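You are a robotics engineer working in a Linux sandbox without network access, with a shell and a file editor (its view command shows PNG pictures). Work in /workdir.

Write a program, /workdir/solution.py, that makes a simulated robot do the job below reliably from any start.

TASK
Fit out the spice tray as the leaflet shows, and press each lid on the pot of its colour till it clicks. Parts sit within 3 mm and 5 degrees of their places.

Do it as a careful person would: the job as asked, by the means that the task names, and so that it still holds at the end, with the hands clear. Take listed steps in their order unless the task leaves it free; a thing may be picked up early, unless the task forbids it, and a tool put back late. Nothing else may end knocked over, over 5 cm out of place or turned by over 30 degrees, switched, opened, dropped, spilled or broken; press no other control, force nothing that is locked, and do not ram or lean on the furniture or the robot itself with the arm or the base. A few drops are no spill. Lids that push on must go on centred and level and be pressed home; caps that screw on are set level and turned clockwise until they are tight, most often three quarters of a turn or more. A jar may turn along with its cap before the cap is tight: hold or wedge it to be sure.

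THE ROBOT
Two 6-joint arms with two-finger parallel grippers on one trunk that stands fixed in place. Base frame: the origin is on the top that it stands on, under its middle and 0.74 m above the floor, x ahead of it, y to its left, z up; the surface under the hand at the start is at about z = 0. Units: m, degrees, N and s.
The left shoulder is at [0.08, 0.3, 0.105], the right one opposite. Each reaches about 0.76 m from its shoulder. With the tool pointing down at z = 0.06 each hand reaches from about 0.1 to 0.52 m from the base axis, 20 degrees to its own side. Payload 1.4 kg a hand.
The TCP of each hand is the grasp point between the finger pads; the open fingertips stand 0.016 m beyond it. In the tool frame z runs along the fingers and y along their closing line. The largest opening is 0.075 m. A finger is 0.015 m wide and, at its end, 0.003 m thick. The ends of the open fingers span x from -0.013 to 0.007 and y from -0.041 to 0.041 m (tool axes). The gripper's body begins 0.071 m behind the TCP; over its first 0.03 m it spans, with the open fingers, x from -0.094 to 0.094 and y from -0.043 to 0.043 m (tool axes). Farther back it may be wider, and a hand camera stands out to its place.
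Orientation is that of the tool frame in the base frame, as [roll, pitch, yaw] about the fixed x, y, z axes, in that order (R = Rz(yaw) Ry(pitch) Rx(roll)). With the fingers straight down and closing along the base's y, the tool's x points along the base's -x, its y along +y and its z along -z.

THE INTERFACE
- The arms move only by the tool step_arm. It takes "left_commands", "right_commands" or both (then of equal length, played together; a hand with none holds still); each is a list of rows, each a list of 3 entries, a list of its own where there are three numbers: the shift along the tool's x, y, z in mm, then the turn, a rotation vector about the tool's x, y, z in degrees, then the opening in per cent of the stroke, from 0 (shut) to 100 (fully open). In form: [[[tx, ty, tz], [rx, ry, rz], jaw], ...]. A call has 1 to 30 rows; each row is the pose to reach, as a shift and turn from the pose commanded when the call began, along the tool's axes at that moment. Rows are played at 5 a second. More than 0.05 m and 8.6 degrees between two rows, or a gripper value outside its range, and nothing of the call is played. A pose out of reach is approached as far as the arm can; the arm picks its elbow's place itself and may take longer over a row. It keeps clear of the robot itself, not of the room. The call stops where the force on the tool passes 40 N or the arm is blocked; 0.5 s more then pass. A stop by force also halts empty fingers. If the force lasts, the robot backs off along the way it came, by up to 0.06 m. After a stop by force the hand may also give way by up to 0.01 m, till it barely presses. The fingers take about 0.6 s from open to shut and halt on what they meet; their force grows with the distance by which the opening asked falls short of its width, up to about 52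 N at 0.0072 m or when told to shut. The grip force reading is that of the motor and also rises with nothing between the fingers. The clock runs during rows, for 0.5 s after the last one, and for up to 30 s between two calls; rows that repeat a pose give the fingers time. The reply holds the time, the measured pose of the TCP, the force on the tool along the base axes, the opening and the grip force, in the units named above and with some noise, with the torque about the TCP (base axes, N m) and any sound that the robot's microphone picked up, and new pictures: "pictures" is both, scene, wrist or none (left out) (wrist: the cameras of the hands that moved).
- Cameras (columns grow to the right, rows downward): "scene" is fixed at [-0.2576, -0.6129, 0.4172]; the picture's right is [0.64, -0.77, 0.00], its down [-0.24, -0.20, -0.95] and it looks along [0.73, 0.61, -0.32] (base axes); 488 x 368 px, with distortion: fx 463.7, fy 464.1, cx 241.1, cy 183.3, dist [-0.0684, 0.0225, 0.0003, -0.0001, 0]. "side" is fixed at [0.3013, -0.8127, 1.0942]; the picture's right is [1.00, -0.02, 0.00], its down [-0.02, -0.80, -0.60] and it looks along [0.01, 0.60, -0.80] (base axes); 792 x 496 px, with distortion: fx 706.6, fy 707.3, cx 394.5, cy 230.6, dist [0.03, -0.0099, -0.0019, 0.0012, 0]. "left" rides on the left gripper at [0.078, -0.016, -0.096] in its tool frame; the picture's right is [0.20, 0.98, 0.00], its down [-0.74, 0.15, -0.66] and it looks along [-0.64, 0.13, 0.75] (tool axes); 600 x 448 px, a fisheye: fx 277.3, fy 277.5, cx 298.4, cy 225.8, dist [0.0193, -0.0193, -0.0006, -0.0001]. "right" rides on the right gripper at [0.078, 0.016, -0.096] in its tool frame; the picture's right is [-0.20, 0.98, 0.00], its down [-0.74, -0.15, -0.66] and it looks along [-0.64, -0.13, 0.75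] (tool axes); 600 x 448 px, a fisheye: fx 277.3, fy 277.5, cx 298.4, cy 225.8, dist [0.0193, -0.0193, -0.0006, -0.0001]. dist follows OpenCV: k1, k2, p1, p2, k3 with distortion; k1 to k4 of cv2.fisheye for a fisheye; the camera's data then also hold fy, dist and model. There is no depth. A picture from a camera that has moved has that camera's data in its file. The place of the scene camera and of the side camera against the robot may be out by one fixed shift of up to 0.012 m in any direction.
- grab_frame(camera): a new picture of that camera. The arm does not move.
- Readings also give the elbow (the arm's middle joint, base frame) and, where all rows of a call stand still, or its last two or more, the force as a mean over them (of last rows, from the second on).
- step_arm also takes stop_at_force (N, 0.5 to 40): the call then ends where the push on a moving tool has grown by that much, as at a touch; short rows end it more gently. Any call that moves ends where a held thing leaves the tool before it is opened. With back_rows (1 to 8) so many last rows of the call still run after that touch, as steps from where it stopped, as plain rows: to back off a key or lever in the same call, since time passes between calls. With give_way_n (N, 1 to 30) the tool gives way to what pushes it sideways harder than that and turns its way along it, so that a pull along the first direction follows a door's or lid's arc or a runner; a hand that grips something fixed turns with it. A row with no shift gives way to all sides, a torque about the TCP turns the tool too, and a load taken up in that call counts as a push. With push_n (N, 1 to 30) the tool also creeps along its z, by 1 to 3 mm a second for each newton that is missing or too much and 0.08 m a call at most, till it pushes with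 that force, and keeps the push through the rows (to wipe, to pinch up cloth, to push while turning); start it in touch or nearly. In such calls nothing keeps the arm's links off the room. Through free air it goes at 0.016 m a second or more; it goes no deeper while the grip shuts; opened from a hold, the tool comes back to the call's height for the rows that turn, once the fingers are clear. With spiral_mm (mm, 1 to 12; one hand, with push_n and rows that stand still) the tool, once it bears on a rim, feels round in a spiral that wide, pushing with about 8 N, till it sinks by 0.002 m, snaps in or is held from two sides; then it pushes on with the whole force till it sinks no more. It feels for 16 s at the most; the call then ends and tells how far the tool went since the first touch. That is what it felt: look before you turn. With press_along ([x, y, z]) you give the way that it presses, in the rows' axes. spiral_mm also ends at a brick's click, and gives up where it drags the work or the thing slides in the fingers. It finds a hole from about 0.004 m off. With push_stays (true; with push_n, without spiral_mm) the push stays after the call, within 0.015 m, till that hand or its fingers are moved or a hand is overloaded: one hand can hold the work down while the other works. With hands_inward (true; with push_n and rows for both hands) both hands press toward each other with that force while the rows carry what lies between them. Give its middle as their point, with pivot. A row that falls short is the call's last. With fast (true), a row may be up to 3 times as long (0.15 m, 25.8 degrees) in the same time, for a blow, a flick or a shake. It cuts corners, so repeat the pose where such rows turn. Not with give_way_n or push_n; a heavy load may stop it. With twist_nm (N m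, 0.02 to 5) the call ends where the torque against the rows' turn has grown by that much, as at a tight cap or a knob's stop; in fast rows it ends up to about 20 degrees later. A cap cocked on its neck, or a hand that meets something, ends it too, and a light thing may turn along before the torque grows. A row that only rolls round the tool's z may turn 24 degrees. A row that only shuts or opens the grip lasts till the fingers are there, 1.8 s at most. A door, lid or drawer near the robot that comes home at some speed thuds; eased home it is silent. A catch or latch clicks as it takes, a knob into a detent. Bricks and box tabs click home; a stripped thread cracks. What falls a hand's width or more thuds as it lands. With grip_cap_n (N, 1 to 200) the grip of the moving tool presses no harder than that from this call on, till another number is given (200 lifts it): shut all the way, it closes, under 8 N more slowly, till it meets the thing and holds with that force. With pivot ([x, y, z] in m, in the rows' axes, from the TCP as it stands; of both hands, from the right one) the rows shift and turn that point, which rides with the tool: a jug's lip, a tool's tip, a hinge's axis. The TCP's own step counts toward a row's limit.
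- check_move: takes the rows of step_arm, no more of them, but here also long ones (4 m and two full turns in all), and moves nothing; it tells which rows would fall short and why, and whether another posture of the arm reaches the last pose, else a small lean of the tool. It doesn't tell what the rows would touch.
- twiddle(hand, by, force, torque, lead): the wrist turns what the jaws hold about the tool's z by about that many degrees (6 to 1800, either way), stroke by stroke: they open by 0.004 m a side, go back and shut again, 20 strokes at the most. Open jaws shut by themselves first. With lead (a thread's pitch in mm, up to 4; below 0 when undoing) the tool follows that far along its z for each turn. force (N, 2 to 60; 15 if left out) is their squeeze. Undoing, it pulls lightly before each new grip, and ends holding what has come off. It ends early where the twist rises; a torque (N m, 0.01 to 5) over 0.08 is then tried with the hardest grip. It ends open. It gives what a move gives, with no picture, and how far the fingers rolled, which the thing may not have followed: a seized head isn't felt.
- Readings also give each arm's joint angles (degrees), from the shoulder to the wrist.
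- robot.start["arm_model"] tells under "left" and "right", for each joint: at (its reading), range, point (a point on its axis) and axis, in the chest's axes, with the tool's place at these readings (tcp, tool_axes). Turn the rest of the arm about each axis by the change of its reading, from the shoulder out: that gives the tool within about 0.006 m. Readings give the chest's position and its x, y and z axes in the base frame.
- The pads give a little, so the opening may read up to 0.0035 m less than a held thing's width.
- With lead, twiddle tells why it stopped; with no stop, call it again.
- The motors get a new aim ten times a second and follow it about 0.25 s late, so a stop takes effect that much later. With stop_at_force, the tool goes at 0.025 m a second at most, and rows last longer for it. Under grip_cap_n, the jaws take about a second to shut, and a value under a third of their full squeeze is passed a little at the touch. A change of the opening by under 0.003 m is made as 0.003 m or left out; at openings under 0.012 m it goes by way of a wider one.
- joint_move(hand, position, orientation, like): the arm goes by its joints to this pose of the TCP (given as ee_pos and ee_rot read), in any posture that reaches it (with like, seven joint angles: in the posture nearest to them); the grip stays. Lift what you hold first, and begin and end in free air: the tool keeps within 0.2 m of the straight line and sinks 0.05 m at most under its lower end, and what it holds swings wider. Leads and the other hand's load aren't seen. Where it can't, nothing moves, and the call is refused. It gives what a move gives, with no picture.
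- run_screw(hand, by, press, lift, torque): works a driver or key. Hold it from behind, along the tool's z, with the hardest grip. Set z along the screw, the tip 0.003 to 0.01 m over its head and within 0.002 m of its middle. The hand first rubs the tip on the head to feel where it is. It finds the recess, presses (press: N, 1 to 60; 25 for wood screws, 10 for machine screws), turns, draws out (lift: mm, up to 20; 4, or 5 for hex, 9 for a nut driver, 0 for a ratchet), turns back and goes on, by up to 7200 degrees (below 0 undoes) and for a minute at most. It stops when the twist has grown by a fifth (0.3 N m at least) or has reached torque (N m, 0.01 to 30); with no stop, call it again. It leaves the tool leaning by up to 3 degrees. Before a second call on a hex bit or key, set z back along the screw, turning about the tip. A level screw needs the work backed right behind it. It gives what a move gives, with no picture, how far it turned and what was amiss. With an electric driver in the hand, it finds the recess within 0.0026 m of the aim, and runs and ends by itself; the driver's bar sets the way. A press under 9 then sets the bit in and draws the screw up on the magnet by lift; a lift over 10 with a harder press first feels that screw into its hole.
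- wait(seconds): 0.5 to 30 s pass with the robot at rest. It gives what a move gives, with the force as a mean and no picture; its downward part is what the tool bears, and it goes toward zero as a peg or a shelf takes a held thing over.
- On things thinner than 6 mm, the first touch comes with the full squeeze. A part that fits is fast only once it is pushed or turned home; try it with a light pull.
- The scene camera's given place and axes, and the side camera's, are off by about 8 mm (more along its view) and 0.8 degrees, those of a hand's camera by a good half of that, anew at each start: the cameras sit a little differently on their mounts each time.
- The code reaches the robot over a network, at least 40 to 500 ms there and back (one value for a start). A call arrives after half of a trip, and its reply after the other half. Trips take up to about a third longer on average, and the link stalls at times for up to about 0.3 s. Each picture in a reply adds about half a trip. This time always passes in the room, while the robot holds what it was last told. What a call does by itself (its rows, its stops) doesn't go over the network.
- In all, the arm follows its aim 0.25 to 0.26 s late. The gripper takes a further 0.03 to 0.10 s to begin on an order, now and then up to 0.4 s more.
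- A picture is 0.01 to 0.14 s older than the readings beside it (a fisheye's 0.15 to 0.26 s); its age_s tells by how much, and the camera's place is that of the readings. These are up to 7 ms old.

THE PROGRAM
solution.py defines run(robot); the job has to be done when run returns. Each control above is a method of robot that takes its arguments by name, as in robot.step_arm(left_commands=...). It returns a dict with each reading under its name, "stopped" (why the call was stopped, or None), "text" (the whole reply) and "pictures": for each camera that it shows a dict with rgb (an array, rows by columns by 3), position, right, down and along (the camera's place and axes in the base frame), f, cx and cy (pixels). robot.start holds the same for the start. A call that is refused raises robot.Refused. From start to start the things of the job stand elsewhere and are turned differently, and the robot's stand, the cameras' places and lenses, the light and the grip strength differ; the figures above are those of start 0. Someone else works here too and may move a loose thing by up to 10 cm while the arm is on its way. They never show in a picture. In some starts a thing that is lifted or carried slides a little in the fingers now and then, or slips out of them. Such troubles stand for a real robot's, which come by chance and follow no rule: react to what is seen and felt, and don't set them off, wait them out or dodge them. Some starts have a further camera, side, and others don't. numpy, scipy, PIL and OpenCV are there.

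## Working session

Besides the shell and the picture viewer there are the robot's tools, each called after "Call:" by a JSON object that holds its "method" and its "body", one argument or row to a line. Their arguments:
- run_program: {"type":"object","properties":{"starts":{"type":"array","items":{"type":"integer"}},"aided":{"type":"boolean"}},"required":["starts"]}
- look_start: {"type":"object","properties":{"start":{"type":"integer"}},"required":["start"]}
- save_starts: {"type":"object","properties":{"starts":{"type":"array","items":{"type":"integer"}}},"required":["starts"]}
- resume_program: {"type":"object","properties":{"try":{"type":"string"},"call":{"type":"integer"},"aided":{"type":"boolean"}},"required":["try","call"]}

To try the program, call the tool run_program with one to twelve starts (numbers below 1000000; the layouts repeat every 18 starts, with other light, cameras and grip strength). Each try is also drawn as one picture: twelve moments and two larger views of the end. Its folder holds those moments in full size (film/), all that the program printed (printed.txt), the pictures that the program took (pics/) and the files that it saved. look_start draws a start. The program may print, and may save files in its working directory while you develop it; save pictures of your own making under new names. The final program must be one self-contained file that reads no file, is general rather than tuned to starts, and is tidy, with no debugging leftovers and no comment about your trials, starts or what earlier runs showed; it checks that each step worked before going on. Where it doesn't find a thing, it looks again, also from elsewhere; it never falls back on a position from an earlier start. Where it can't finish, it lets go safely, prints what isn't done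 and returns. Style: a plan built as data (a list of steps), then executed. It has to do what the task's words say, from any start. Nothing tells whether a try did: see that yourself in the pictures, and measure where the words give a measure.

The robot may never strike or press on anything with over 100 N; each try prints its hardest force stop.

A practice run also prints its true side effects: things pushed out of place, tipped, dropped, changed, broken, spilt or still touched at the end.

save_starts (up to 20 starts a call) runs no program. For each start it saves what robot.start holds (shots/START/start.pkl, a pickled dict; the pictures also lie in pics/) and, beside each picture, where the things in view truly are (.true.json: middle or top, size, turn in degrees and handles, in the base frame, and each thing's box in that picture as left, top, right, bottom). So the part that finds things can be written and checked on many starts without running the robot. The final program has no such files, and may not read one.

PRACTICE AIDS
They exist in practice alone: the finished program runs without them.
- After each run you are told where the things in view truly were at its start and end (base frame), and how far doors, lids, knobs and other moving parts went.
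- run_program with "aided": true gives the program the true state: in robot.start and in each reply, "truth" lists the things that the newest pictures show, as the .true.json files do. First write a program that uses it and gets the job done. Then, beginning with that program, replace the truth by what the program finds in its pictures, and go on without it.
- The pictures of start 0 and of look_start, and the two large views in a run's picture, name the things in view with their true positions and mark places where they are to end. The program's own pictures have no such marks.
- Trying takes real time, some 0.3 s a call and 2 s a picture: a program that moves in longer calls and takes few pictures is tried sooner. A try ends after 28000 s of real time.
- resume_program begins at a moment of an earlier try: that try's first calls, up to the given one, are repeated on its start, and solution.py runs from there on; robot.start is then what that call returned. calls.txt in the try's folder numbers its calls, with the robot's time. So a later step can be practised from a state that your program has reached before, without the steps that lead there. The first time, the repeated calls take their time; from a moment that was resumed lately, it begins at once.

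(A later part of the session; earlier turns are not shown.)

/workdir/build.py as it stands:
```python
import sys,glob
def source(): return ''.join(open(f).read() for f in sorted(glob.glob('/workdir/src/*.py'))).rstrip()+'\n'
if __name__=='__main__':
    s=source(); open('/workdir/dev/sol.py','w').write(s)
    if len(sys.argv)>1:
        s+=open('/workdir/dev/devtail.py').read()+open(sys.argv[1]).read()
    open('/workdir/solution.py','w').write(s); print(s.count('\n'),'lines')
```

```bash
cd /workdir; cat src/b_shapes.py src/d_search.py
```

```text
# ---------------------------------------------------------------- solids
# Solids are given in mm.  Each tells where rays hit it, where its edges and faces lie
# and how far points are from it.

def spaced(low, high, step):
    """The middles of equal pieces of a range, each about a step long."""
    count = max(1, round((high - low) / step))
    return low + (np.arange(count) + 0.5) * (high - low) / count


class Block:
    def __init__(self, material, *ranges):
        self.material = material
        self.low, self.high = np.sort(ranges).T * MM

    def hit(self, eye, rays):
        """The depth at which each ray enters, and through which kind of face."""
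        ends = np.array([self.low - eye, self.high - eye])[:, None] / (rays + 1e-12)
        near, far = ends.min(0), ends.max(0)
        depth = near.max(-1)
        return np.where((depth > 0) & (depth < far.min(-1)), depth, FAR), near.argmax(-1)

    def edges(self, eye, step):
        """Points on the edges, with the edges' directions."""
        for axis in range(3):
            values = list(zip(self.low, self.high))
            values[axis] = spaced(*values[axis], step)
            points = np.stack(grid(*values), -1)
            yield points, np.eye(3)[axis] + 0 * points

    def faces(self, step):
        """Points on the faces, with normals as long as the areas that they stand for."""
        size = self.high - self.low
        for axis in range(3):
            for level, sign in ((self.low[axis], -1), (self.high[axis], 1)):
                values = [spaced(low, high, step) for low, high in zip(self.low, self.high)]
                values[axis] = [level]
                points = np.stack(grid(*values), -1)
                area = size.prod() / size[axis] / len(points)
                yield points, sign * area * np.eye(3)[axis] + 0 * points

    def distance(self, points):
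        beyond = np.maximum(self.low - points, points - self.high)
        return norm(np.maximum(beyond, 0)) + np.minimum(beyond.max(-1), 0)


class Tube:
    """An upright cylinder, maybe hollow.  A blunt upper edge shows only as an outline."""

    def __init__(self, material, radii, heights, blunt=False):
        self.material, self.blunt = material, blunt
        self.inner, self.outer = np.array(radii) * MM
        self.bottom, self.top = np.array(heights) * MM

    def hit(self, eye, rays):
        def crossings(radius):
            square = dot(rays[:, :2], rays[:, :2]) + 1e-12
            middle = -rays[:, :2] @ eye[:2] / square
            gap = middle ** 2 - (eye[:2] @ eye[:2] - radius ** 2) / square
            half = np.sqrt(abs(gap)) * np.sign(gap)
            return middle - half, middle + half

        caps = (np.array([[self.bottom], [self.top]]) - eye[2]) / (rays[:, 2] + 1e-12)
        wall_in, wall_out = crossings(self.outer)
        bore_in, bore_out = crossings(self.inner)
        depth = np.maximum(caps.min(0), wall_in)
        in_bore = (bore_in < depth) & (depth < bore_out)
        face = np.where(in_bore, 1, np.where(wall_in < depth, 2, 0))
        depth = np.where(in_bore, bore_out, depth)
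        return np.where((depth > 0) & (depth < np.minimum(caps.max(0), wall_out)), depth, FAR), face

    @staticmethod
    def circle(radius, step):
        angles = spaced(0, 2 * np.pi, min(step / radius, 0.8))
        return np.stack([np.cos(angles), np.sin(angles), 0 * angles], -1)

    def edges(self, eye, step):
        for radius in filter(None, (self.inner, self.outer)):
            spokes = self.circle(radius, step)
            shown = spokes[spokes @ eye < radius] if self.blunt else spokes
            yield radius * spokes + self.bottom * Z, np.cross(Z, spokes)
            yield radius * shown + self.top * Z, np.cross(Z, shown)
        if norm(eye[:2]) > self.outer:
            aside = np.arccos(self.outer / norm(eye[:2]))
            angles, heights = grid(heading(eye) + np.array([-aside, aside]),
                                   spaced(self.bottom, self.top, step))
            points = np.stack([self.outer * np.cos(angles), self.outer * np.sin(angles), heights], -1)
            yield points, Z + 0 * points

    def faces(self, step):
        spokes = self.circle(self.outer, step)
        heights = spaced(self.bottom, self.top, step)
        area = 2 * np.pi * self.outer * (self.top - self.bottom) / len(spokes) / len(heights)
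        for height in heights:
            yield self.outer * spokes + height * Z, area * spokes
        radii = spaced(self.inner, self.outer, step)
        for radius in radii:
            spokes = self.circle(radius, step)
            area = 2 * np.pi * radius * (self.outer - self.inner) / len(spokes) / len(radii)
            for height, sign in ((self.bottom, -1), (self.top, 1)):
                yield radius * spokes + height * Z, sign * area * Z + 0 * spokes

    def distance(self, points):
        beyond = np.stack([norm(points[..., :2]) - self.outer,
                           np.maximum(self.bottom - points[..., 2], points[..., 2] - self.top)], -1)
        return norm(np.maximum(beyond, 0)) + np.minimum(beyond.max(-1), 0)


class Thing:
    """A rigid thing.  Its frame lies in the middle of its underside, with z up.

    The solids show it as it is; the hull is a plainer form without hollows.
    """

    def __init__(self, kind, colour, solids, hull, step):
        self.kind, self.colour, self.solids, self.hull = kind, colour, solids, hull
        self.round = isinstance(hull[0], Tube)
        self.name = f"{colour} {kind}" if colour in COLOURS else kind
        self.step = step * MM
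        self.pose, self.merit = None, 0.0
        self.placed = kind == "tray"    # whether it is the tray or has its place in it
        self.dropped = False            # whether it has fallen, and so may lie in or on the tray
        self.tried = []         # the tool's poses in attempts to take it, and the cost of a repeat
        self.skin = []
        for solid in hull:
            points, normals = map(np.concatenate, zip(*solid.faces(2.5 * self.step)))
            bare = self.distance(points + 0.2 * MM * unit(normals)) > 0
            self.skin.append((solid.material, points[bare], normals[bare]))
        self.corners = np.concatenate([points for solid in hull
                                       for points, _ in solid.edges(Z, 2.5 * self.step)])
        self.middle = (self.corners.min(0) + self.corners.max(0)) / 2
        self.radius = norm(self.corners - self.middle).max()

    @property
    def centre(self):
        return origin(self.pose @ shift(self.middle))

    def distance(self, points):
        return np.min([solid.distance(points) for solid in self.hull], 0)

    def lowest(self, poses):
        return carry(poses, self.corners)[..., 2].min(-1)

    def rested(self, poses, level):
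        """The poses, raised or lowered till the thing rests on a level."""
        return shift(Z * (level - self.lowest(poses))[..., None]) @ poses

    def cast(self, eye, rays):
        """For rays in the thing's frame: the depth, the material and the kind of face met."""
        depths, faces = map(np.array, zip(*(solid.hit(eye, rays) for solid in self.solids)))
        first, each = depths.argmin(0), np.arange(len(rays))
        materials = np.array([MATERIALS.index(solid.material) for solid in self.solids])
        met = depths[first, each] < FAR
        return depths[first, each], np.where(met, materials[first], 0), faces[first, each] * met


# ---------------------------------------------------------------- the parts

FAR = 9.0
COLOURS = ("green", "yellow", "red", "black", "orange", "blue")
MATERIALS = ("unknown", "wood", "hollow", "tray", "any wood", "paper", "board", "hand") + COLOURS
BOARD_TOP = 18 * MM
TRAY_FLOOR = 8 * MM
TRAY_TOP = 36 * MM
CELL_PITCH = 56 * MM
POT_HEIGHT = 42 * MM
PLUG_DEPTH = 5 * MM     # how far a closed lid reaches into its pot


def make_tray():
    solids = [Block("tray", (-86, 86), (-58, 58), (1, 8.3))]
    hull = [Block("any wood", (-82, 82), (-54, 54), (0, 36))]
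    for s in (-1, 1):
        hull += [Block("tray", (-91, 91), (s * 54, s * 63), (0, 36)),
                 Block("tray", (s * 82, s * 91), (-54, 54), (0, 36))]
        solids += [Block("tray", (-91, 91), (s * 58, s * 63), (1, 36)),
                   Block("tray", (s * 86, s * 91), (-58, 58), (1, 36))]
        solids += [Block("tray", span, (s * 54, s * 58), (8, 36))
                   for span in ((-86, -30.3), (-25.7, 25.7), (30.3, 86))]
        solids += [Block("tray", (s * 82, s * 86), span, (8, 36))
                   for span in ((-54, -2.3), (2.3, 54))]
    return Thing("tray", "tray", solids, hull, 5)


def make_divider(kind):
    if kind == "long divider":
        half, whole, notched = 85.5, (0, 14), (14, 28)
        spans = ((-half, -30.3), (-25.7, 25.7), (30.3, half))
    else:
        half, whole, notched = 57.5, (14, 28), (0, 14)
        spans = ((-half, -2.3), (2.3, half))
    solids = [Block("wood", (-half, half), (-2, 2), whole)]
    solids += [Block("wood", span, (-2, 2), notched) for span in spans]
    return Thing(kind, "wood", solids, [Block("wood", (-half, half), (-2, 2), (0, 28))], 2.5)


def make_pot(colour):
    rim = Tube("wood", (17.65, 21.8), (35, 42))
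    solids = [rim, Tube(colour, (17.8, 21.8), (0.8, 35)), Tube(colour, (0, 17.8), (0.8, 2)),
              Tube("hollow", (17.64, 17.8), (2, 41.99)), Tube("hollow", (0, 17.8), (2, 4))]
    hull = [rim, Tube(colour, (0, 21.8), (0, 35)), Tube("hollow", (0, 17.65), (35, 42))]
    return Thing("pot", colour, solids, hull, 2.5)


def make_lid(colour):
    solids = [Tube("wood", (0, 17.3), (0, 6)), Tube(colour, (0, 22.1), (6, 9.6), blunt=True),
              Tube(colour, (0, 7.2), (9.6, 22.4), blunt=True)]
    return Thing("lid", colour, solids, solids, 2)


def make_board(depth):
    slab = [Block("board", (-depth / 2, depth / 2), (-121, 121), (0, 18))]
    return Thing("board", "board", slab, slab, 8)


def make_leaflet():
    sheet = [Block("paper", (-210, 210), (-3, 3), (0, 300))]
    return Thing("leaflet", "paper", sheet, sheet, 12)


def make_box():
    """The open wooden box beside the boards; its frame lies in its corner nearest to the trunk."""
    blocks = [Block("any wood", (0, 240), (-360, 0), (0, 90)),
              Block("any wood", (228, 300), (-360, 0), (90, 330))]
    return Thing("box", "any wood", blocks, blocks, 12)


def make_post(position, height):
    """The foot of an arm or of the trunk, with a column up to a height in mm."""
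    column = [Tube("hand", (0, 55), (0, 100)), Tube("hand", (0, 30), (100, height))]
    post = Thing("post", "hand", column, column, 10)
    post.pose = shift(position)
    return post


def make_plate(position):
    """The plate on which an arm stands."""
    slab = [Block("hand", (-42, 42), (-106, 106), (0, 10))]
    plate = Thing("plate", "hand", slab, slab, 10)
    plate.pose = shift(position)
    return plate


# ---------------------------------------------------------------- searching for things

# The ways in which each kind of thing may rest: its tilt in degrees, and the height under it.
RESTS = {
    "tray": [(0, 0)],
    "long divider": [(0, BOARD_TOP), (0, BOARD_TOP), (90, 0), (90, BOARD_TOP)],
    "pot": [(0, 0), (0, BOARD_TOP), (30, 0), (30, 0), (90, 0), (90, 0), (90, BOARD_TOP), (180, 0)],
    "lid": [(0, 0), (0, BOARD_TOP), (25, 0), (45, 0), (60, 0), (60, 0), (135, 0), (135, BOARD_TOP)]}
RESTS["short divider"] = RESTS["long divider"]
TRAY_LEVELS = (TRAY_FLOOR, 24 * MM, TRAY_TOP, 47 * MM)      # what a dropped thing may rest on, besides
SURE = 0.55             # the merit of a pose that needs no second look
PLAUSIBLE = 0.3
GAUDY = ("wood", "hollow", "green", "yellow", "red", "orange", "blue")
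MAP_STEP = 4 * MM
MAP_POINTS = np.stack(np.meshgrid(np.arange(0.08, 0.66, MAP_STEP), np.arange(-0.58, 0.58, MAP_STEP),
                                  [0.0], indexing="ij"), -1)[:, :, 0]


def unexplained(view, others):
    """1 where a view shows neither its arm nor one of the other things, else 0."""
    mask, chain, camera = view.masks[False].copy(), view.arm.chain, inverse(view.pose)
    upper_arm = carry(camera @ chain.link(view.joints, 2), np.linspace(*chain.points[1:3], 12))
    bodies = [centre + 45 * MM * unit(np.cross(centre, Tube.circle(1, 0.4))) for centre in upper_arm]
    bodies += [carry(camera @ other.pose, other.corners) for other in others
               if other.kind not in ("board", "box")]
    for points in bodies:
        view.cover(mask, points[unit(points)[:, 2] > 0.3])
    return mask


def chart(views, masks, material, height, unseen=0.0):
    """A map of the table: how far the views show a material at a height over each spot."""
    total = seen = 0
    for view, mask in zip(views, masks):
        points = carry(inverse(view.pose), MAP_POINTS + height * Z)
        weight = sample(mask, view.project(points)) / norm(points) ** 2
        total += weight * sample(view.likeness[material], view.project(points))
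        seen += weight
    return (total + 3 * unseen) / (seen + 3)


def likely_spots(views, masks, thing):
    """The spots of the table where the views show patches of a thing's colours and size."""
    spots, size, height = [], thing.radius / MAP_STEP, (45 if thing.dropped else 30) * MM
    for material, count in [(thing.colour, 5)] + [("wood", 3)] * (thing.kind == "pot"):
        share = chart(views, masks, material, height)
        contrast = cv2.GaussianBlur(share, (0, 0), size / 3) - cv2.GaussianBlur(share, (0, 0), size)
        for _ in range(count):
            for spot in spots + [view.arm.chain.base + 40 * MM * X for view in views]:
                contrast[norm((MAP_POINTS - spot)[..., :2]) < (45 if spot[2] else 55) * MM] = 0
            if contrast.max() > 0.01:
                spots.append(MAP_POINTS[np.unravel_index(contrast.argmax(), share.shape)] + height * Z)
    return spots


def coverage(views, masks, thing, poses, spot):
    """For each material and pose: how much of it is in view, and how much of that looks right."""
    seen, right = np.zeros((2, len(MATERIALS), len(poses)))
    for view, mask in zip(views, masks):
        local = (inverse(view.pose) @ poses).astype(np.float32)
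        for material, points, normals in thing.skin:
            points = carry(local, points.astype(np.float32))
            facing = -dot(normals.astype(np.float32) @ np.swapaxes(local[:, :3, :3], 1, 2), points)
            pixels = view.project(points)
            area = (np.maximum(facing, 0) / norm(points) ** 3 * sample(mask, pixels)
                    * norm(spot - origin(view.pose)))
            seen[MATERIALS.index(material)] += area.sum(1)
            right[MATERIALS.index(material)] += dot(area, sample(view.likeness[material], pixels))
    return seen, right


def best_rests(views, masks, thing, spot):
    """The poses near a spot that agree best with the views, by a narrowing random search."""
    def poses_of(states):
        x, y, yaw, tilt, level = states.T
        poses = shift(np.c_[x, y, 0 * x]) @ turn(Z, yaw) @ turn(X, tilt) @ shift(-thing.middle)
        return thing.rested(poses, level)

    random = np.random.default_rng(0)
    rests = np.array(RESTS[thing.kind]) * [DEG, 1]
    if thing.dropped:
        rests = np.r_[rests, np.stack(grid(np.unique(rests[:, 0]), TRAY_LEVELS), -1)]
    count, reach = 100, 0.3 * thing.radius
    spread = np.array([reach, reach, 0.5, 12 * DEG, 2 * MM]) * np.ones((len(rests), 1, 5))
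    spread[abs(np.sin(2 * rests[:, 0])) < 0.01, :, 3] = 0
    states = np.concatenate([random.normal(spot[:2], reach, (len(rests), count, 2)),
                             random.uniform(-np.pi, np.pi, (len(rests), count, 1)),
                             rests[:, None].repeat(count, 1)], -1)
    for narrowing in (0.6, 0.4, 0.25, 0.15, 0.1, 0.06, 0.04, 0):
        seen, right = coverage(views, masks, thing, poses_of(states.reshape(-1, 5)), spot)
        scores = (right - 0.4 * seen).sum(0).reshape(states.shape[:2])
        scores /= 0.6 * seen.sum(0).max() + 1e-9
        leading = np.argsort(-scores.max(1))[:max(3, round(narrowing * 12))]
        leading = leading[scores.max(1)[leading] >= scores.max() - narrowing / 2 - 0.08]
        best = np.argsort(-scores[leading], 1)[:, :5, None]
        states, spread = np.take_along_axis(states[leading], best, 1), spread[leading]
        states = np.concatenate([states, random.normal(states.repeat(14, 1), narrowing * spread)], 1)
    return poses_of(states[:, 0])[scores[leading].max(1) > 0.05]


def likelihood(thing, pose, others):
    """1 for a pose in which a thing rests on the table or a board as it was last seen, less for a stranger one."""
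    corners = carry(pose, thing.corners)
    level = corners * [1, 1, 0] + BOARD_TOP / 2 * Z
    outside = np.min([FAR + 0 * level[:, 0]] + [other.distance(carry(inverse(other.pose), level))
                                                for other in others if other.kind == "board"], 0)
    sunk = np.min(corners[:, 2] - BOARD_TOP * (outside < -6 * MM)) < -10 * MM
    afloat = np.min(corners[:, 2] - BOARD_TOP * (outside < 6 * MM)) > 10 * MM and not thing.dropped
    astray = corners[:, 0].min() < 0.1      # among the robot's feet
    moved = 0 if thing.pose is None else norm(origin(pose - thing.pose))
    return ((0.65 if sunk or afloat or astray else 1) * (0.75 if tilt_of(pose) > 120 * DEG else 1)
            / (1 + moved / 0.6))


def merit_of(views, masks, thing, pose, others):
    """How well a pose bears up, from 0 to about 1: by its edges, colours and surroundings."""
    centre = origin(pose @ shift(thing.middle))
    seen, right = (sums[:, 0] for sums in coverage(views, masks, thing, pose[None], centre))
    paint, least = MATERIALS.index(thing.colour), 0.1 * thing.radius ** 2
    colours = right.sum() / (seen.sum() + 5 * least) * right[paint] / (seen[paint] + 5 * least)
    supports, weights, spills = [], [], []
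    for view, mask in zip(views, masks):
        middle = origin(inverse(view.pose) @ shift(centre))
        ring = unit(np.cross(middle, Tube.circle(1, 0.2))) * thing.radius
        weights.append(sample(mask, view.project(middle + 0.6 * ring)).mean() / norm(middle) + 1e-9)
        spills.append(sample(view.likeness[thing.colour] * mask, view.project(middle + 1.3 * ring)).mean())
        supports.append(fit([view], thing, pose, (2, 2, 2, 1, 1, 1), others, (3, 2))[1])
    edges = np.average(np.array(supports) * (1 - np.array(spills)) ** 2, 0, weights)
    return np.sqrt(colours) * edges * likelihood(thing, pose, others)


def polish(pose, merit, views, masks, thing, others):
    """Try other tilts of a round thing whose pose is in doubt; return the best pose and its merit."""
    random = np.random.default_rng(0)
    for attempt in range(24 * thing.round):
        if not 0.15 < merit < SURE:
            break
        centre = shift(origin(pose @ shift(thing.middle)))
        step = random.normal(0, [2.5 * MM, 2.5 * MM, MM, 14 * DEG, 14 * DEG, 0])
        trial, _ = fit([views[attempt % len(views)]], thing, centre @ from_step(step) @ inverse(centre) @ pose,
                       (3, 3, 1, 10, 10, 3), others, (3, 3, 3, 2))
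        pose, merit = max((pose, merit), (trial, merit_of(views, masks, thing, trial, others)), key=score_of)
    return pose, merit


def search(views, thing, others, spots=None):
    """Find a thing in views, anywhere or near given spots: its likeliest pose and its merit."""
    masks = [unexplained(view, [other for other in others if not (thing.dropped and other.placed)])
             for view in views]
    best = None, 0.0, [], []
    for spot in spots or likely_spots(views, masks, thing):
        ring = spot + thing.radius / 2 * Tube.circle(1, 1)
        worth = np.array([sample(mask, view.project(carry(inverse(view.pose), ring))).mean()
                          / norm(spot - origin(view.pose)) for view, mask in zip(views, masks)])
        chosen = [i for i in np.argsort(-worth) if worth[i] > max(1, 0.4 * worth.max())
                  and views[i].arm is views[worth.argmax()].arm][:3]
        close, clear = [views[i] for i in chosen], [masks[i] for i in chosen]
        for pose in best_rests(close, clear, thing, spot) if chosen else ():
            tilting = 6 if abs(np.sin(2 * tilt_of(pose))) > 0.1 else 1
            pose, _ = fit(close, thing, pose, (3, 3, 2, tilting, tilting, 3), others, (4, 3, 3))
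            best = max(best, (pose, merit_of(close, clear, thing, pose, others), close, clear), key=score_of)
        if best[1] > SURE:
            break
    return polish(*best, thing, others)


def find_fixture(views, fixture, poses, inner, outer):
    """Find a fixture by its border: the views show it at the inner points (mm), and not at the outer.

    Returns it in a list, which is empty if none of the poses is borne out.
    """
    contrast = 0
    for view in views:
        pixels = view.project(carry(inverse(view.pose) @ poses, np.r_[inner, outer] * MM))
        seen = np.minimum(*np.split(sample(view.masks[False], pixels), 2, 1))
        contrast += dot(seen, np.subtract(*np.split(sample(view.likeness[fixture.colour], pixels), 2, 1)))
    fixture.pose = poses[contrast.argmax()]
    LOG(fixture.name, origin(fixture.pose) / MM, contrast.max() / len(inner))
    return [fixture] if contrast.max() > 0.8 * len(inner) else []


def find_leaflet(views):
    x, y, yaw = grid(np.arange(0.42, 0.68, 0.005), np.arange(-0.25, 0.25, 0.01), [-4, 0, 4])
    poses = shift(np.c_[x, y, 0 * x]) @ turn(Z, (90 + yaw) * DEG) @ turn(X, 30 * DEG)
    borders = [along(np.array([(-side, 0, 90), (-side, 0, foot), (side, 0, foot), (side, 0, 90)]), 12)
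               for side, foot in ((201, 7), (219, -7))]
    return find_fixture(views, make_leaflet(), poses, *borders)


def find_box(views):
    x, y = grid(np.arange(0.25, 0.52, 0.004), np.arange(-0.64, -0.38, 0.004))
    borders = [along(np.array([(inward, -100, 0), (inward, -inward, 0), (200, -inward, 0)]), 12)
               for inward in (4, -4)]
    return find_fixture(views, make_box(), shift(np.c_[x, y, 0 * x]), *borders)


def find_board(views, depth, others):
    """The board of the given depth (mm) on the side of the arm that took the views."""
    board = make_board(depth)
    masks = [unexplained(view, others) * (1 - np.max([view.likeness[material] for material in GAUDY], 0))
             for view in views]
    evidence = chart(views, masks, "board", BOARD_TOP, 0.6) - 0.6
    span = np.arange(-50, 51) * MAP_STEP
    patch = np.stack(grid(span, span, [BOARD_TOP / 2]), -1)
    options = []
    for yaw in np.arange(-21, 22, 3) * DEG:
        gaps = board.distance(carry(turn(Z, -yaw), patch)).reshape(len(span), -1)
        score = cv2.filter2D(evidence, -1, 2.0 * (gaps < 0) - (gaps < 16 * MM), borderType=cv2.BORDER_REPLICATE)
        score[MAP_POINTS[..., 1] * views[0].arm.outward < 0] = -np.inf
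        spot = MAP_POINTS[np.unravel_index(score.argmax(), score.shape)]
        options.append((score.max(), shift(spot) @ turn(Z, yaw)))
    pose = max(options, key=lambda option: option[0])[1]
    board.pose, _ = fit(views, board, pose, (4, 4, 1, 0.3, 0.3, 2), others, (8, 5, 4))
    return board
```

```bash
cd /workdir; sed -n 357,390p runs/036_start90/dev.txt | cut -c1-200; echo; sed -n 339,372p runs/036_start99/dev.txt | cut -c1-200; echo; sed -n 561,600p runs/036_start102/dev.txt | cut -c1-200
```

```text
[323 t724] DROP yellow lid 11 [319.14  42.07  89.58]
[325 t727] SETBACK test drop
[335 t750] find yellow lid [317.  62.  18.] tilt 132 [0.29]
[344 t782] stock red lid [326. 129.  31.] tilt 1 [0.73]
[344 t782] stock orange lid [283. 299.  26.] tilt 1 [0.67]
[344 t782] stock blue lid [384. 312.  28.] tilt 1 [0.59]
[344 t782] stock black lid [249. 217.  28.] tilt 0 [0.55]
[344 t782] stock yellow lid [317.  62.  18.] tilt 133 [0.33]
[348 t805] find yellow lid [317.  62.  18.] tilt 134 [0.33]
[348 t805] plan yellow lid None
[351 t0] detour yellow lid ('right', np.float64(24.7), 0.044, 0.052)
[352 t819] confirm yellow lid r moved [0. 0. 0. 0. 0. 0.] z 25.4 tilt 133.5 [0. 0.]
[352 t819] SETBACK the yellow lid is not where it was
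[360 t841] find yellow lid [317.  60.  18.] tilt 118 [0.32]
[360 t841] plan yellow lid None
[363 t0] detour yellow lid ('right', np.float64(24.8), 0.044, 0.06)
[364 t855] confirm yellow lid r moved [ 0.3  3.1  0.6 13.5  0.2  0.1] z 25.8 tilt 131.6 [0.62 0.  ]
[364 t855] SETBACK the yellow lid lies otherwise than it seemed
[368 t862] plan yellow lid None
[370 t0] detour yellow lid ('right', np.float64(34.3), 0.044, 0.06)
[371 t865] confirm yellow lid r moved [ 0.4 -2.8 -0.7 -3.   2.7 -2. ] z 24.7 tilt 128.6 [0.56 0.  ]
[372 t868] confirm yellow lid r moved [-1.7 -3.4  0.  -3.9  0.5 -0.2] z 24.1 tilt 124.7 [0.51 0.  ]
[372 t868] SETBACK the yellow lid is not where it was
[372 t868] GAVEUP yellow lid
[373 t873] checkpoint s14
[375 t0] plan red lid ('left', np.float64(2.0))
[376 t878] confirm red lid l moved [ 2.5  0.8 -3.9  0.6  1.  -0.2] z 16.0 tilt 2.3 [0.71 0.7 ]
[377 t880] confirm red lid l moved [-0.3  0.   0.1  0.5  0.1 -0.3] z 16.1 tilt 2.5 [0.67 0.62]
[379 t883] grasp miss [-0.07 -0.01  0.86 -0.03  0.12 -0.15] width 0.0144 51.6
[380 t885] load red lid l moved [ 0.6  0.1 -0.9 -0.  -0.6  0. ] z 47.7 tilt 2.3 [0.91]
[380 t885] put 1.3277741418572873
[381 t888] DROP red lid 17 [378.34  42.71  93.57]
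[383 t890] SETBACK test drop
[392 t910] find red lid [294. 114.  33.] tilt 136 [0.3]

[303 t689] DROP red lid 13 [332.16 107.94  94.48]
[305 t692] SETBACK test drop
[314 t709] find red lid [307.  78.  33.] tilt 137 [0.16]
[323 t738] stock orange lid [286. 412.  30.] tilt 1 [0.65]
[323 t738] stock blue lid [383. 403.  29.] tilt 8 [0.62]
[323 t738] stock black lid [221. 232.  19.] tilt 61 [0.68]
[323 t738] stock red lid [334. 160.  14.] tilt 138 [0.28]
[327 t759] find red lid [334. 160.  13.] tilt 138 [0.28]
[336 t787] stock orange lid [285. 412.  30.] tilt 1 [0.68]
[336 t787] stock blue lid [384. 404.  29.] tilt 1 [0.57]
[336 t787] stock black lid [307. -40.  15.] tilt 48 [0.36]
[336 t787] stock red lid [334. 160.  13.] tilt 138 [0.29]
[340 t812] find red lid [334. 160.  13.] tilt 138 [0.27]
[349 t840] stock orange lid [285. 411.  30.] tilt 1 [0.68]
[349 t840] stock blue lid [383. 403.  29.] tilt 7 [0.6]
[349 t840] stock black lid [217. 231.  20.] tilt 62 [0.58]
[349 t840] stock red lid [334. 160.  13.] tilt 138 [0.27]
[349 t840] SETBACK the red lid is not in sight
[357 t868] find red lid [334. 160.  13.] tilt 138 [0.27]
[366 t896] stock orange lid [286. 412.  30.] tilt 0 [0.67]
[366 t896] stock blue lid [384. 404.  28.] tilt 1 [0.56]
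[366 t896] stock black lid [218. 231.  20.] tilt 62 [0.6]
[366 t896] stock red lid [334. 160.  14.] tilt 138 [0.27]
[370 t916] find red lid [334. 160.  13.] tilt 138 [0.27]
[379 t944] stock orange lid [286. 411.  29.] tilt 1 [0.69]
[379 t944] stock blue lid [384. 403.  29.] tilt 8 [0.64]
[379 t944] stock black lid [217. 231.  20.] tilt 62 [0.59]
[379 t944] stock red lid [334. 160.  13.] tilt 138 [0.28]
[383 t965] find red lid [333. 160.  14.] tilt 138 [0.28]
[392 t994] stock orange lid [285. 412.  29.] tilt 1 [0.63]
[392 t994] stock blue lid [385. 405.  29.] tilt 5 [0.67]
[392 t994] stock black lid [378. -39.  21.] tilt 45 [0.35]
[392 t994] stock red lid [333. 160.  14.] tilt 138 [0.28]
[392 t994] SETBACK the red lid is not in sight

[594 t1320] DROP blue lid 19 [276.96   3.48  94.05]
[596 t1322] SETBACK test drop
[605 t1343] find blue lid [290.  51.  26.] tilt 135 [0.09]
[614 t1371] stock blue lid [164. 483.  47.] tilt 59 [0.34]
[618 t1388] find blue lid [156. 532.  66.] tilt 50 [0.05]
[627 t1417] stock blue lid [297.  56.  21.] tilt 135 [0.18]
[631 t1438] find blue lid [301.  50.  15.] tilt 137 [0.38]
[631 t1438] plan blue lid None
[633 t0] detour blue lid ('left', np.float64(28.6), 0.044, 0.052)
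[634 t1446] confirm blue lid l moved [-2.4 -1.7  0.8  2.2 -4.9 -0.3] z 24.3 tilt 142.4 [0.77 0.26]
[635 t1449] confirm blue lid l moved [ 0.  0.  0.  0. -0. -0.] z 24.3 tilt 142.4 [0. 0.]
[635 t1449] SETBACK the blue lid is not where it was
[642 t1464] find blue lid [301.  50.  14.] tilt 137 [0.4]
[642 t1464] plan blue lid None
[644 t0] detour blue lid ('left', np.float64(28.8), 0.044, 0.052)
[645 t1473] confirm blue lid l moved [ 0.  0.  0. -0.  0. -0.] z 22.6 tilt 137.2 [0. 0.]
[645 t1473] SETBACK the blue lid is not where it was
[652 t1488] find blue lid [302.  50.  14.] tilt 138 [0.4]
[652 t1488] plan blue lid None
[655 t0] detour blue lid ('right', np.float64(30.1), 0.044, 0.052)
[656 t1500] confirm blue lid r moved [ 0. -0. -0. -0.  0. -0.] z 22.0 tilt 137.8 [0. 0.]
[656 t1500] SETBACK the blue lid is not where it was
[656 t1500] GAVEUP blue lid
[657 t1505] checkpoint s18
```

```bash
cd /workdir; cat dev/off.py; cat dev/devtail.py
```

```text
"""offline helpers"""
import sys,os; sys.path[:0]=['/workdir','/workdir/dev']; os.chdir('/workdir')
import build; _t='/tmp/sol%d.py'%os.getpid(); open(_t,'w').write(build.source()); os.replace(_t,'/tmp/sol.py'); sys.path.insert(0,'/tmp')
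from sol import *
import sol
from tools import *
np.set_printoptions(precision=2,suppress=True,linewidth=180)
class Fake:
    def __init__(s,start): s.start=start
def setup(run,cal=True):
    L=plog(run); rb=Fake(L[0][2]); arms={h:Arm(rb,h) for h in ('left','right')}
    for h,a in arms.items():
        if cal and not calibrate_camera(a,rb.start['pictures'][h]): print('finger fit failed',run,h)
    return L,arms
def view_at(L,arms,i,h=None):
    r=L[i][2]; h=h or [k for k in r['pictures'] if k in arms][0]; arms[h].reply=r; return View(arms[h],r['pictures'][h])
def all_views(L,arms): return [view_at(L,arms,i,h) for i in range(1,len(L)) for h in arms if h in (L[i][2].get('pictures') or {})]
def make(t):
    n=t['name'].split()
    if n[-1]=='tray': th=make_tray()
    elif n[-1]=='divider': th=make_divider(t['name'])
    elif n[-1]=='pot': th=make_pot(n[0])
    elif n[-1]=='lid': th=make_lid(n[0])
    else: return None
    th.pose=shift(t['centre'])@turn(Z,t['yaw']*DEG)@shift(-th.middle); th.t=t; return th
def overlay(v,items,scale=2,box=None,g=.75):
    a=(255*(np.clip(v.image,0,255)/255)**g).astype(np.uint8); x0,y0,x1,y1=box or (0,0,600,448)
    x0=max(0,x0);y0=max(0,y0)
    a=cv2.resize(a[y0:y1,x0:x1],None,fx=scale,fy=scale,interpolation=cv2.INTER_CUBIC)
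    for th,pose in items:
        p,_,_=visible_edges(v,th,pose,[])
        for u in v.project(carry(inverse(v.pose)@pose,p)):
            c=(int(round((u[0]-x0+.5)*scale-.5)),int(round((u[1]-y0+.5)*scale-.5))); cv2.circle(a,c,1 if scale>2 else 0,(0,255,255),-1)
    return a
def around(v,th,pose,r=60):
    u=v.project(origin(inverse(v.pose)@pose@shift(th.middle))); u=np.clip(u,[r,r],[600-r,448-r]).astype(int); return (u[0]-r,u[1]-r,u[0]+r,u[1]+r)
def mmdeg(s): return np.r_[s[:3]/MM,s[3:]/DEG]
RUNS=['007_start%d'%s for s in (20,21,22,23,24,26,30,31,32,33,34,35)]
_g=sol.__dict__; exec(open('/workdir/dev/devtail.py').read(),_g)
restore=_g['restore']; md=_g['md']; overlay2=_g['overlay']
def fits(run):
    f=open(glob.glob(f'/workdir/runs/{run}*/fits.pk')[0],'rb'); L=[]
    while True:
        try: L.append(pickle.load(f))
        except Exception: return L
def thing_named(n):
    w=n.split(); return make_tray() if n=='tray' else make_divider(n) if w[-1]=='divider' else make_pot(w[0]) if w[-1]=='pot' else make_lid(w[0])
def show_fits(run,calls,scale=2,box=None,cols=2,base=0,out='pics/m.png'):
    """overlay of the logged fits at these calls"""
    L=plog(run); F=fits(run); ims=[]
    ck=sorted(glob.glob(f'/workdir/runs/{run}*/ck_*'))
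    bench=_g['_U'](open(ck[0],'rb')).load()[1][0]
    for n in calls:
        fs=[f for f in F if f[0]==n]; r=L[n-base][2]; side=[k for k in r['pictures'] if k in('left','right')][0]
        arm=[a for a in bench.arms if a.side==side][0]; arm.reply=r; arm.load=None; v=View(arm,r['pictures'][side]); items=[]
        for f in fs:
            th=thing_named(f[2]); th.pose=v.pose@inverse(f[4])@f[7]
            if f[1]=='load': arm.load=th
            items.append(th)
        im=overlay2(v,[(t,t.pose,[o for o in items if o is not t]) for t in items],scale,box)
        cv2.putText(im,str(n),(5,18),0,.6,(255,255,0),2); ims.append(im)
    mosaic(ims,cols,out)
def logged(run,base,sel=None):
    """(view, thing at logged pose in view's world, what, n) of logged fits"""
    L=plog(run); ck=sorted(glob.glob(f'/workdir/runs/{run}*/ck_*')); bench=_g['_U'](open(ck[0],'rb')).load()[1][0]; last=None
    for f in fits(run):
        if sel and not sel(f): continue
        if last!=f[0]:
            i=f[0]-base; r=L[i][2]; arm=[a for a in bench.arms if a.side==f[3]][0]; arm.reply=r if 'clock' in r and f[3]+'_ee_pos' in r else L[i-1][2]; v=View(arm,r['pictures'][f[3]]); last=f[0]
        th=thing_named(f[2]); th.pose=v.pose@inverse(f[4])@f[7]; arm.load=th if f[1]=='load' else None
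        yield v,th,f[1],f[0]
_g['LOG']=lambda *a: None
def survey_views(run):
    bench,_=restore(run,'s0'); f=open(glob.glob(f'/workdir/runs/{run}*/log.pk')[0],'rb'); n0=int(glob.glob(f'/workdir/runs/{run}*/ck_s0_*')[0].split('_')[-1][:-3]); V=[]
    for i in range(n0+1):
        n,kw,r=pickle.load(f)
        for a in bench.arms:
            if i and a.side in (r.get('pictures') or {}): a.reply=r; V.append(View(a,r['pictures'][a.side]))
    return bench,V


# ======== development only ========
import pickle as _pickle, time as _time, os as _os, types as _types, glob as _glob
np.set_printoptions(precision=2, suppress=True, linewidth=200)
class _Proxy:
    def __init__(s, robot):
        s._r = robot; s.start = robot.start; s.Refused = robot.Refused; s.n = 0
        s.f = open('log.pk', 'wb'); _pickle.dump(('start', {}, robot.start), s.f)
        s.last = robot.start; DEV['robot'] = s
    def __getattr__(s, name):
        def call(**kw):
            r = getattr(s._r, name)(**kw); s.n += 1; s.last = r
            _pickle.dump((name, kw, r), s.f); s.f.flush()
            if r.get('truth'): TRUTH.update({(t['name'] if t['name'] != 'short divider' else t['name'] + str(i)): t for i, t in enumerate(r['truth'])})
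            return r
        return call
TRUTH = {}; DEV = {}
class _P(_pickle.Pickler):
    def persistent_id(s, o):
        if isinstance(o, _Proxy): return ('robot',)
        if isinstance(o, (type, _types.FunctionType)) and globals().get(o.__name__) is o: return ('g', o.__name__)
        if isinstance(o, View): return ('none',)
        if isinstance(o, dict) and 'pictures' in o and 'clock' in o and o['pictures']: return ('v', {k: v for k, v in o.items() if k != 'pictures'})
class _U(_pickle.Unpickler):
    def persistent_load(s, p): return DEV.get('robot') if p[0] == 'robot' else globals()[p[1]] if p[0] == 'g' else p[1] if p[0] == 'v' else None
def checkpoint(tag, state):
    n = DEV['robot'].n
    with open('ck_%s_%d.pk' % (tag, n), 'wb') as f: _P(f).dump((n, state))
    LOG('checkpoint', tag)
def restore(run, tag):
    f = sorted(_glob.glob('/workdir/runs/%s*/ck_%s_*.pk' % (run, tag)))[0]
    n, state = _U(open(f, 'rb')).load()
    if DEV.get('robot'): DEV['robot'].n = n
    b = state[0]
    if not hasattr(b, 'witness'):
        b.witness = None
        st = _pickle.load(open(_glob.glob('/workdir/runs/%s*/log.pk' % run)[0], 'rb'))[2]
        for a in b.arms: a.chain = Chain(st, a.side)
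    for t in b.fixtures + b.parts + [b.tray]:
        t.dropped = getattr(t, 'dropped', False); t.placed = t.placed or t.kind == 'tray'
        t.tried = [x for x in getattr(t, 'tried', []) if isinstance(x, tuple)]
    for t in b.parts + [b.tray]:
        new = make_tray() if t.kind == 'tray' else make_pot(t.colour) if t.kind == 'pot' else make_lid(t.colour) if t.kind == 'lid' else make_divider(t.kind)
        for k, v in new.__dict__.items():
            if k not in ('pose', 'merit', 'placed', 'tried') or k not in t.__dict__: setattr(t, k, v)
    for t in b.fixtures:
        for so in t.solids: so.blunt = False
    for a in b.arms: a.fell_short = False
    return state
def md(s): return np.r_[s[:3] / MM, s[3:] / DEG]
def LOG(*a):
    r = DEV['robot']
    with open('dev.txt', 'a') as f: print('[%d t%.0f]' % (r.n, r.last.get('clock', 0)), *a, file=f)
def overlay(v, items, scale=2, box=None, g=.75):
    a = (255 * (np.clip(v.image, 0, 255) / 255) ** g).astype(np.uint8); x0, y0, x1, y1 = box or (0, 0, 600, 448)
    x0 = max(0, x0); y0 = max(0, y0)
    a = cv2.resize(a[y0:y1, x0:x1], None, fx=scale, fy=scale, interpolation=cv2.INTER_CUBIC)
    for th, pose, oth in items:
        p, _, _ = visible_edges(v, th, pose, oth)
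        for u in v.project(carry(inverse(v.pose) @ pose, p)) if len(p) else ():
            c = (int(round((u[0] - x0 + .5) * scale - .5)), int(round((u[1] - y0 + .5) * scale - .5))); cv2.circle(a, c, 1 if scale > 2 else 0, (0, 255, 255), -1)
    return a
def note(what, thing, view, pose, *scores):
    if 'robot' not in DEV: return
    if what in ('stock', 'find'):
        if what == 'stock' and pose is None: return
        LOG(what, thing.name, None if pose is None else (origin(pose @ shift(thing.middle)) / MM).round(0), None if pose is None else 'tilt %.0f' % (tilt_of(pose) / DEG), np.array(scores)); return
    before = view.tool @ view.arm.grip if what == 'load' else thing.pose
    anchor = frame(view.tool[:3, :3] if what == 'load' else np.eye(3), origin(before @ shift(thing.middle)))
    LOG(what, thing.name, view.arm.side[0], 'moved', md(to_step(inverse(anchor) @ pose @ inverse(before) @ anchor)).round(1), 'z %.1f tilt %.1f' % (pose[2, 3] / MM, tilt_of(pose) / DEG), np.array(scores))
    with open('fits.pk', 'ab') as f: _pickle.dump((DEV['robot'].n, what, thing.name, view.arm.side, view.pose, view.tool, before, pose, scores), f)
def MARK(bench, plan):
    if 'robot' in DEV: checkpoint('s%d' % (24 - len(plan)), (bench, plan))
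def carry_on(robot, run, k, stop=99):
    robot = _Proxy(robot); bench, plan = restore(run, 's%d' % k); plan = plan[-(24 - k):]
    MARK(bench, plan)
    while plan and 24 - len(plan) < stop and persist(bench, plan[0].skill, plan[0]):
        plan.pop(0); MARK(bench, plan)
    persist(bench, withdraw)
def old_plan(bench, k):
    plan = make_plan(); parts = list(dict.fromkeys(s.part for s in plan)); m = dict(zip(parts, bench.parts))
    return [replace(s, part=m[s.part], base=m.get(s.base)) for s in plan][k:]
def go_on(robot, run, tag, k, stop=99):
    robot = _Proxy(robot); bench, _ = restore(run, tag); plan = old_plan(bench, k)
    MARK(bench, plan)
    while plan and 24 - len(plan) < stop and persist(bench, plan[0].skill, plan[0]):
        plan.pop(0); MARK(bench, plan)
    persist(bench, withdraw)
_run = run
def run(robot): _run(_Proxy(robot))
```

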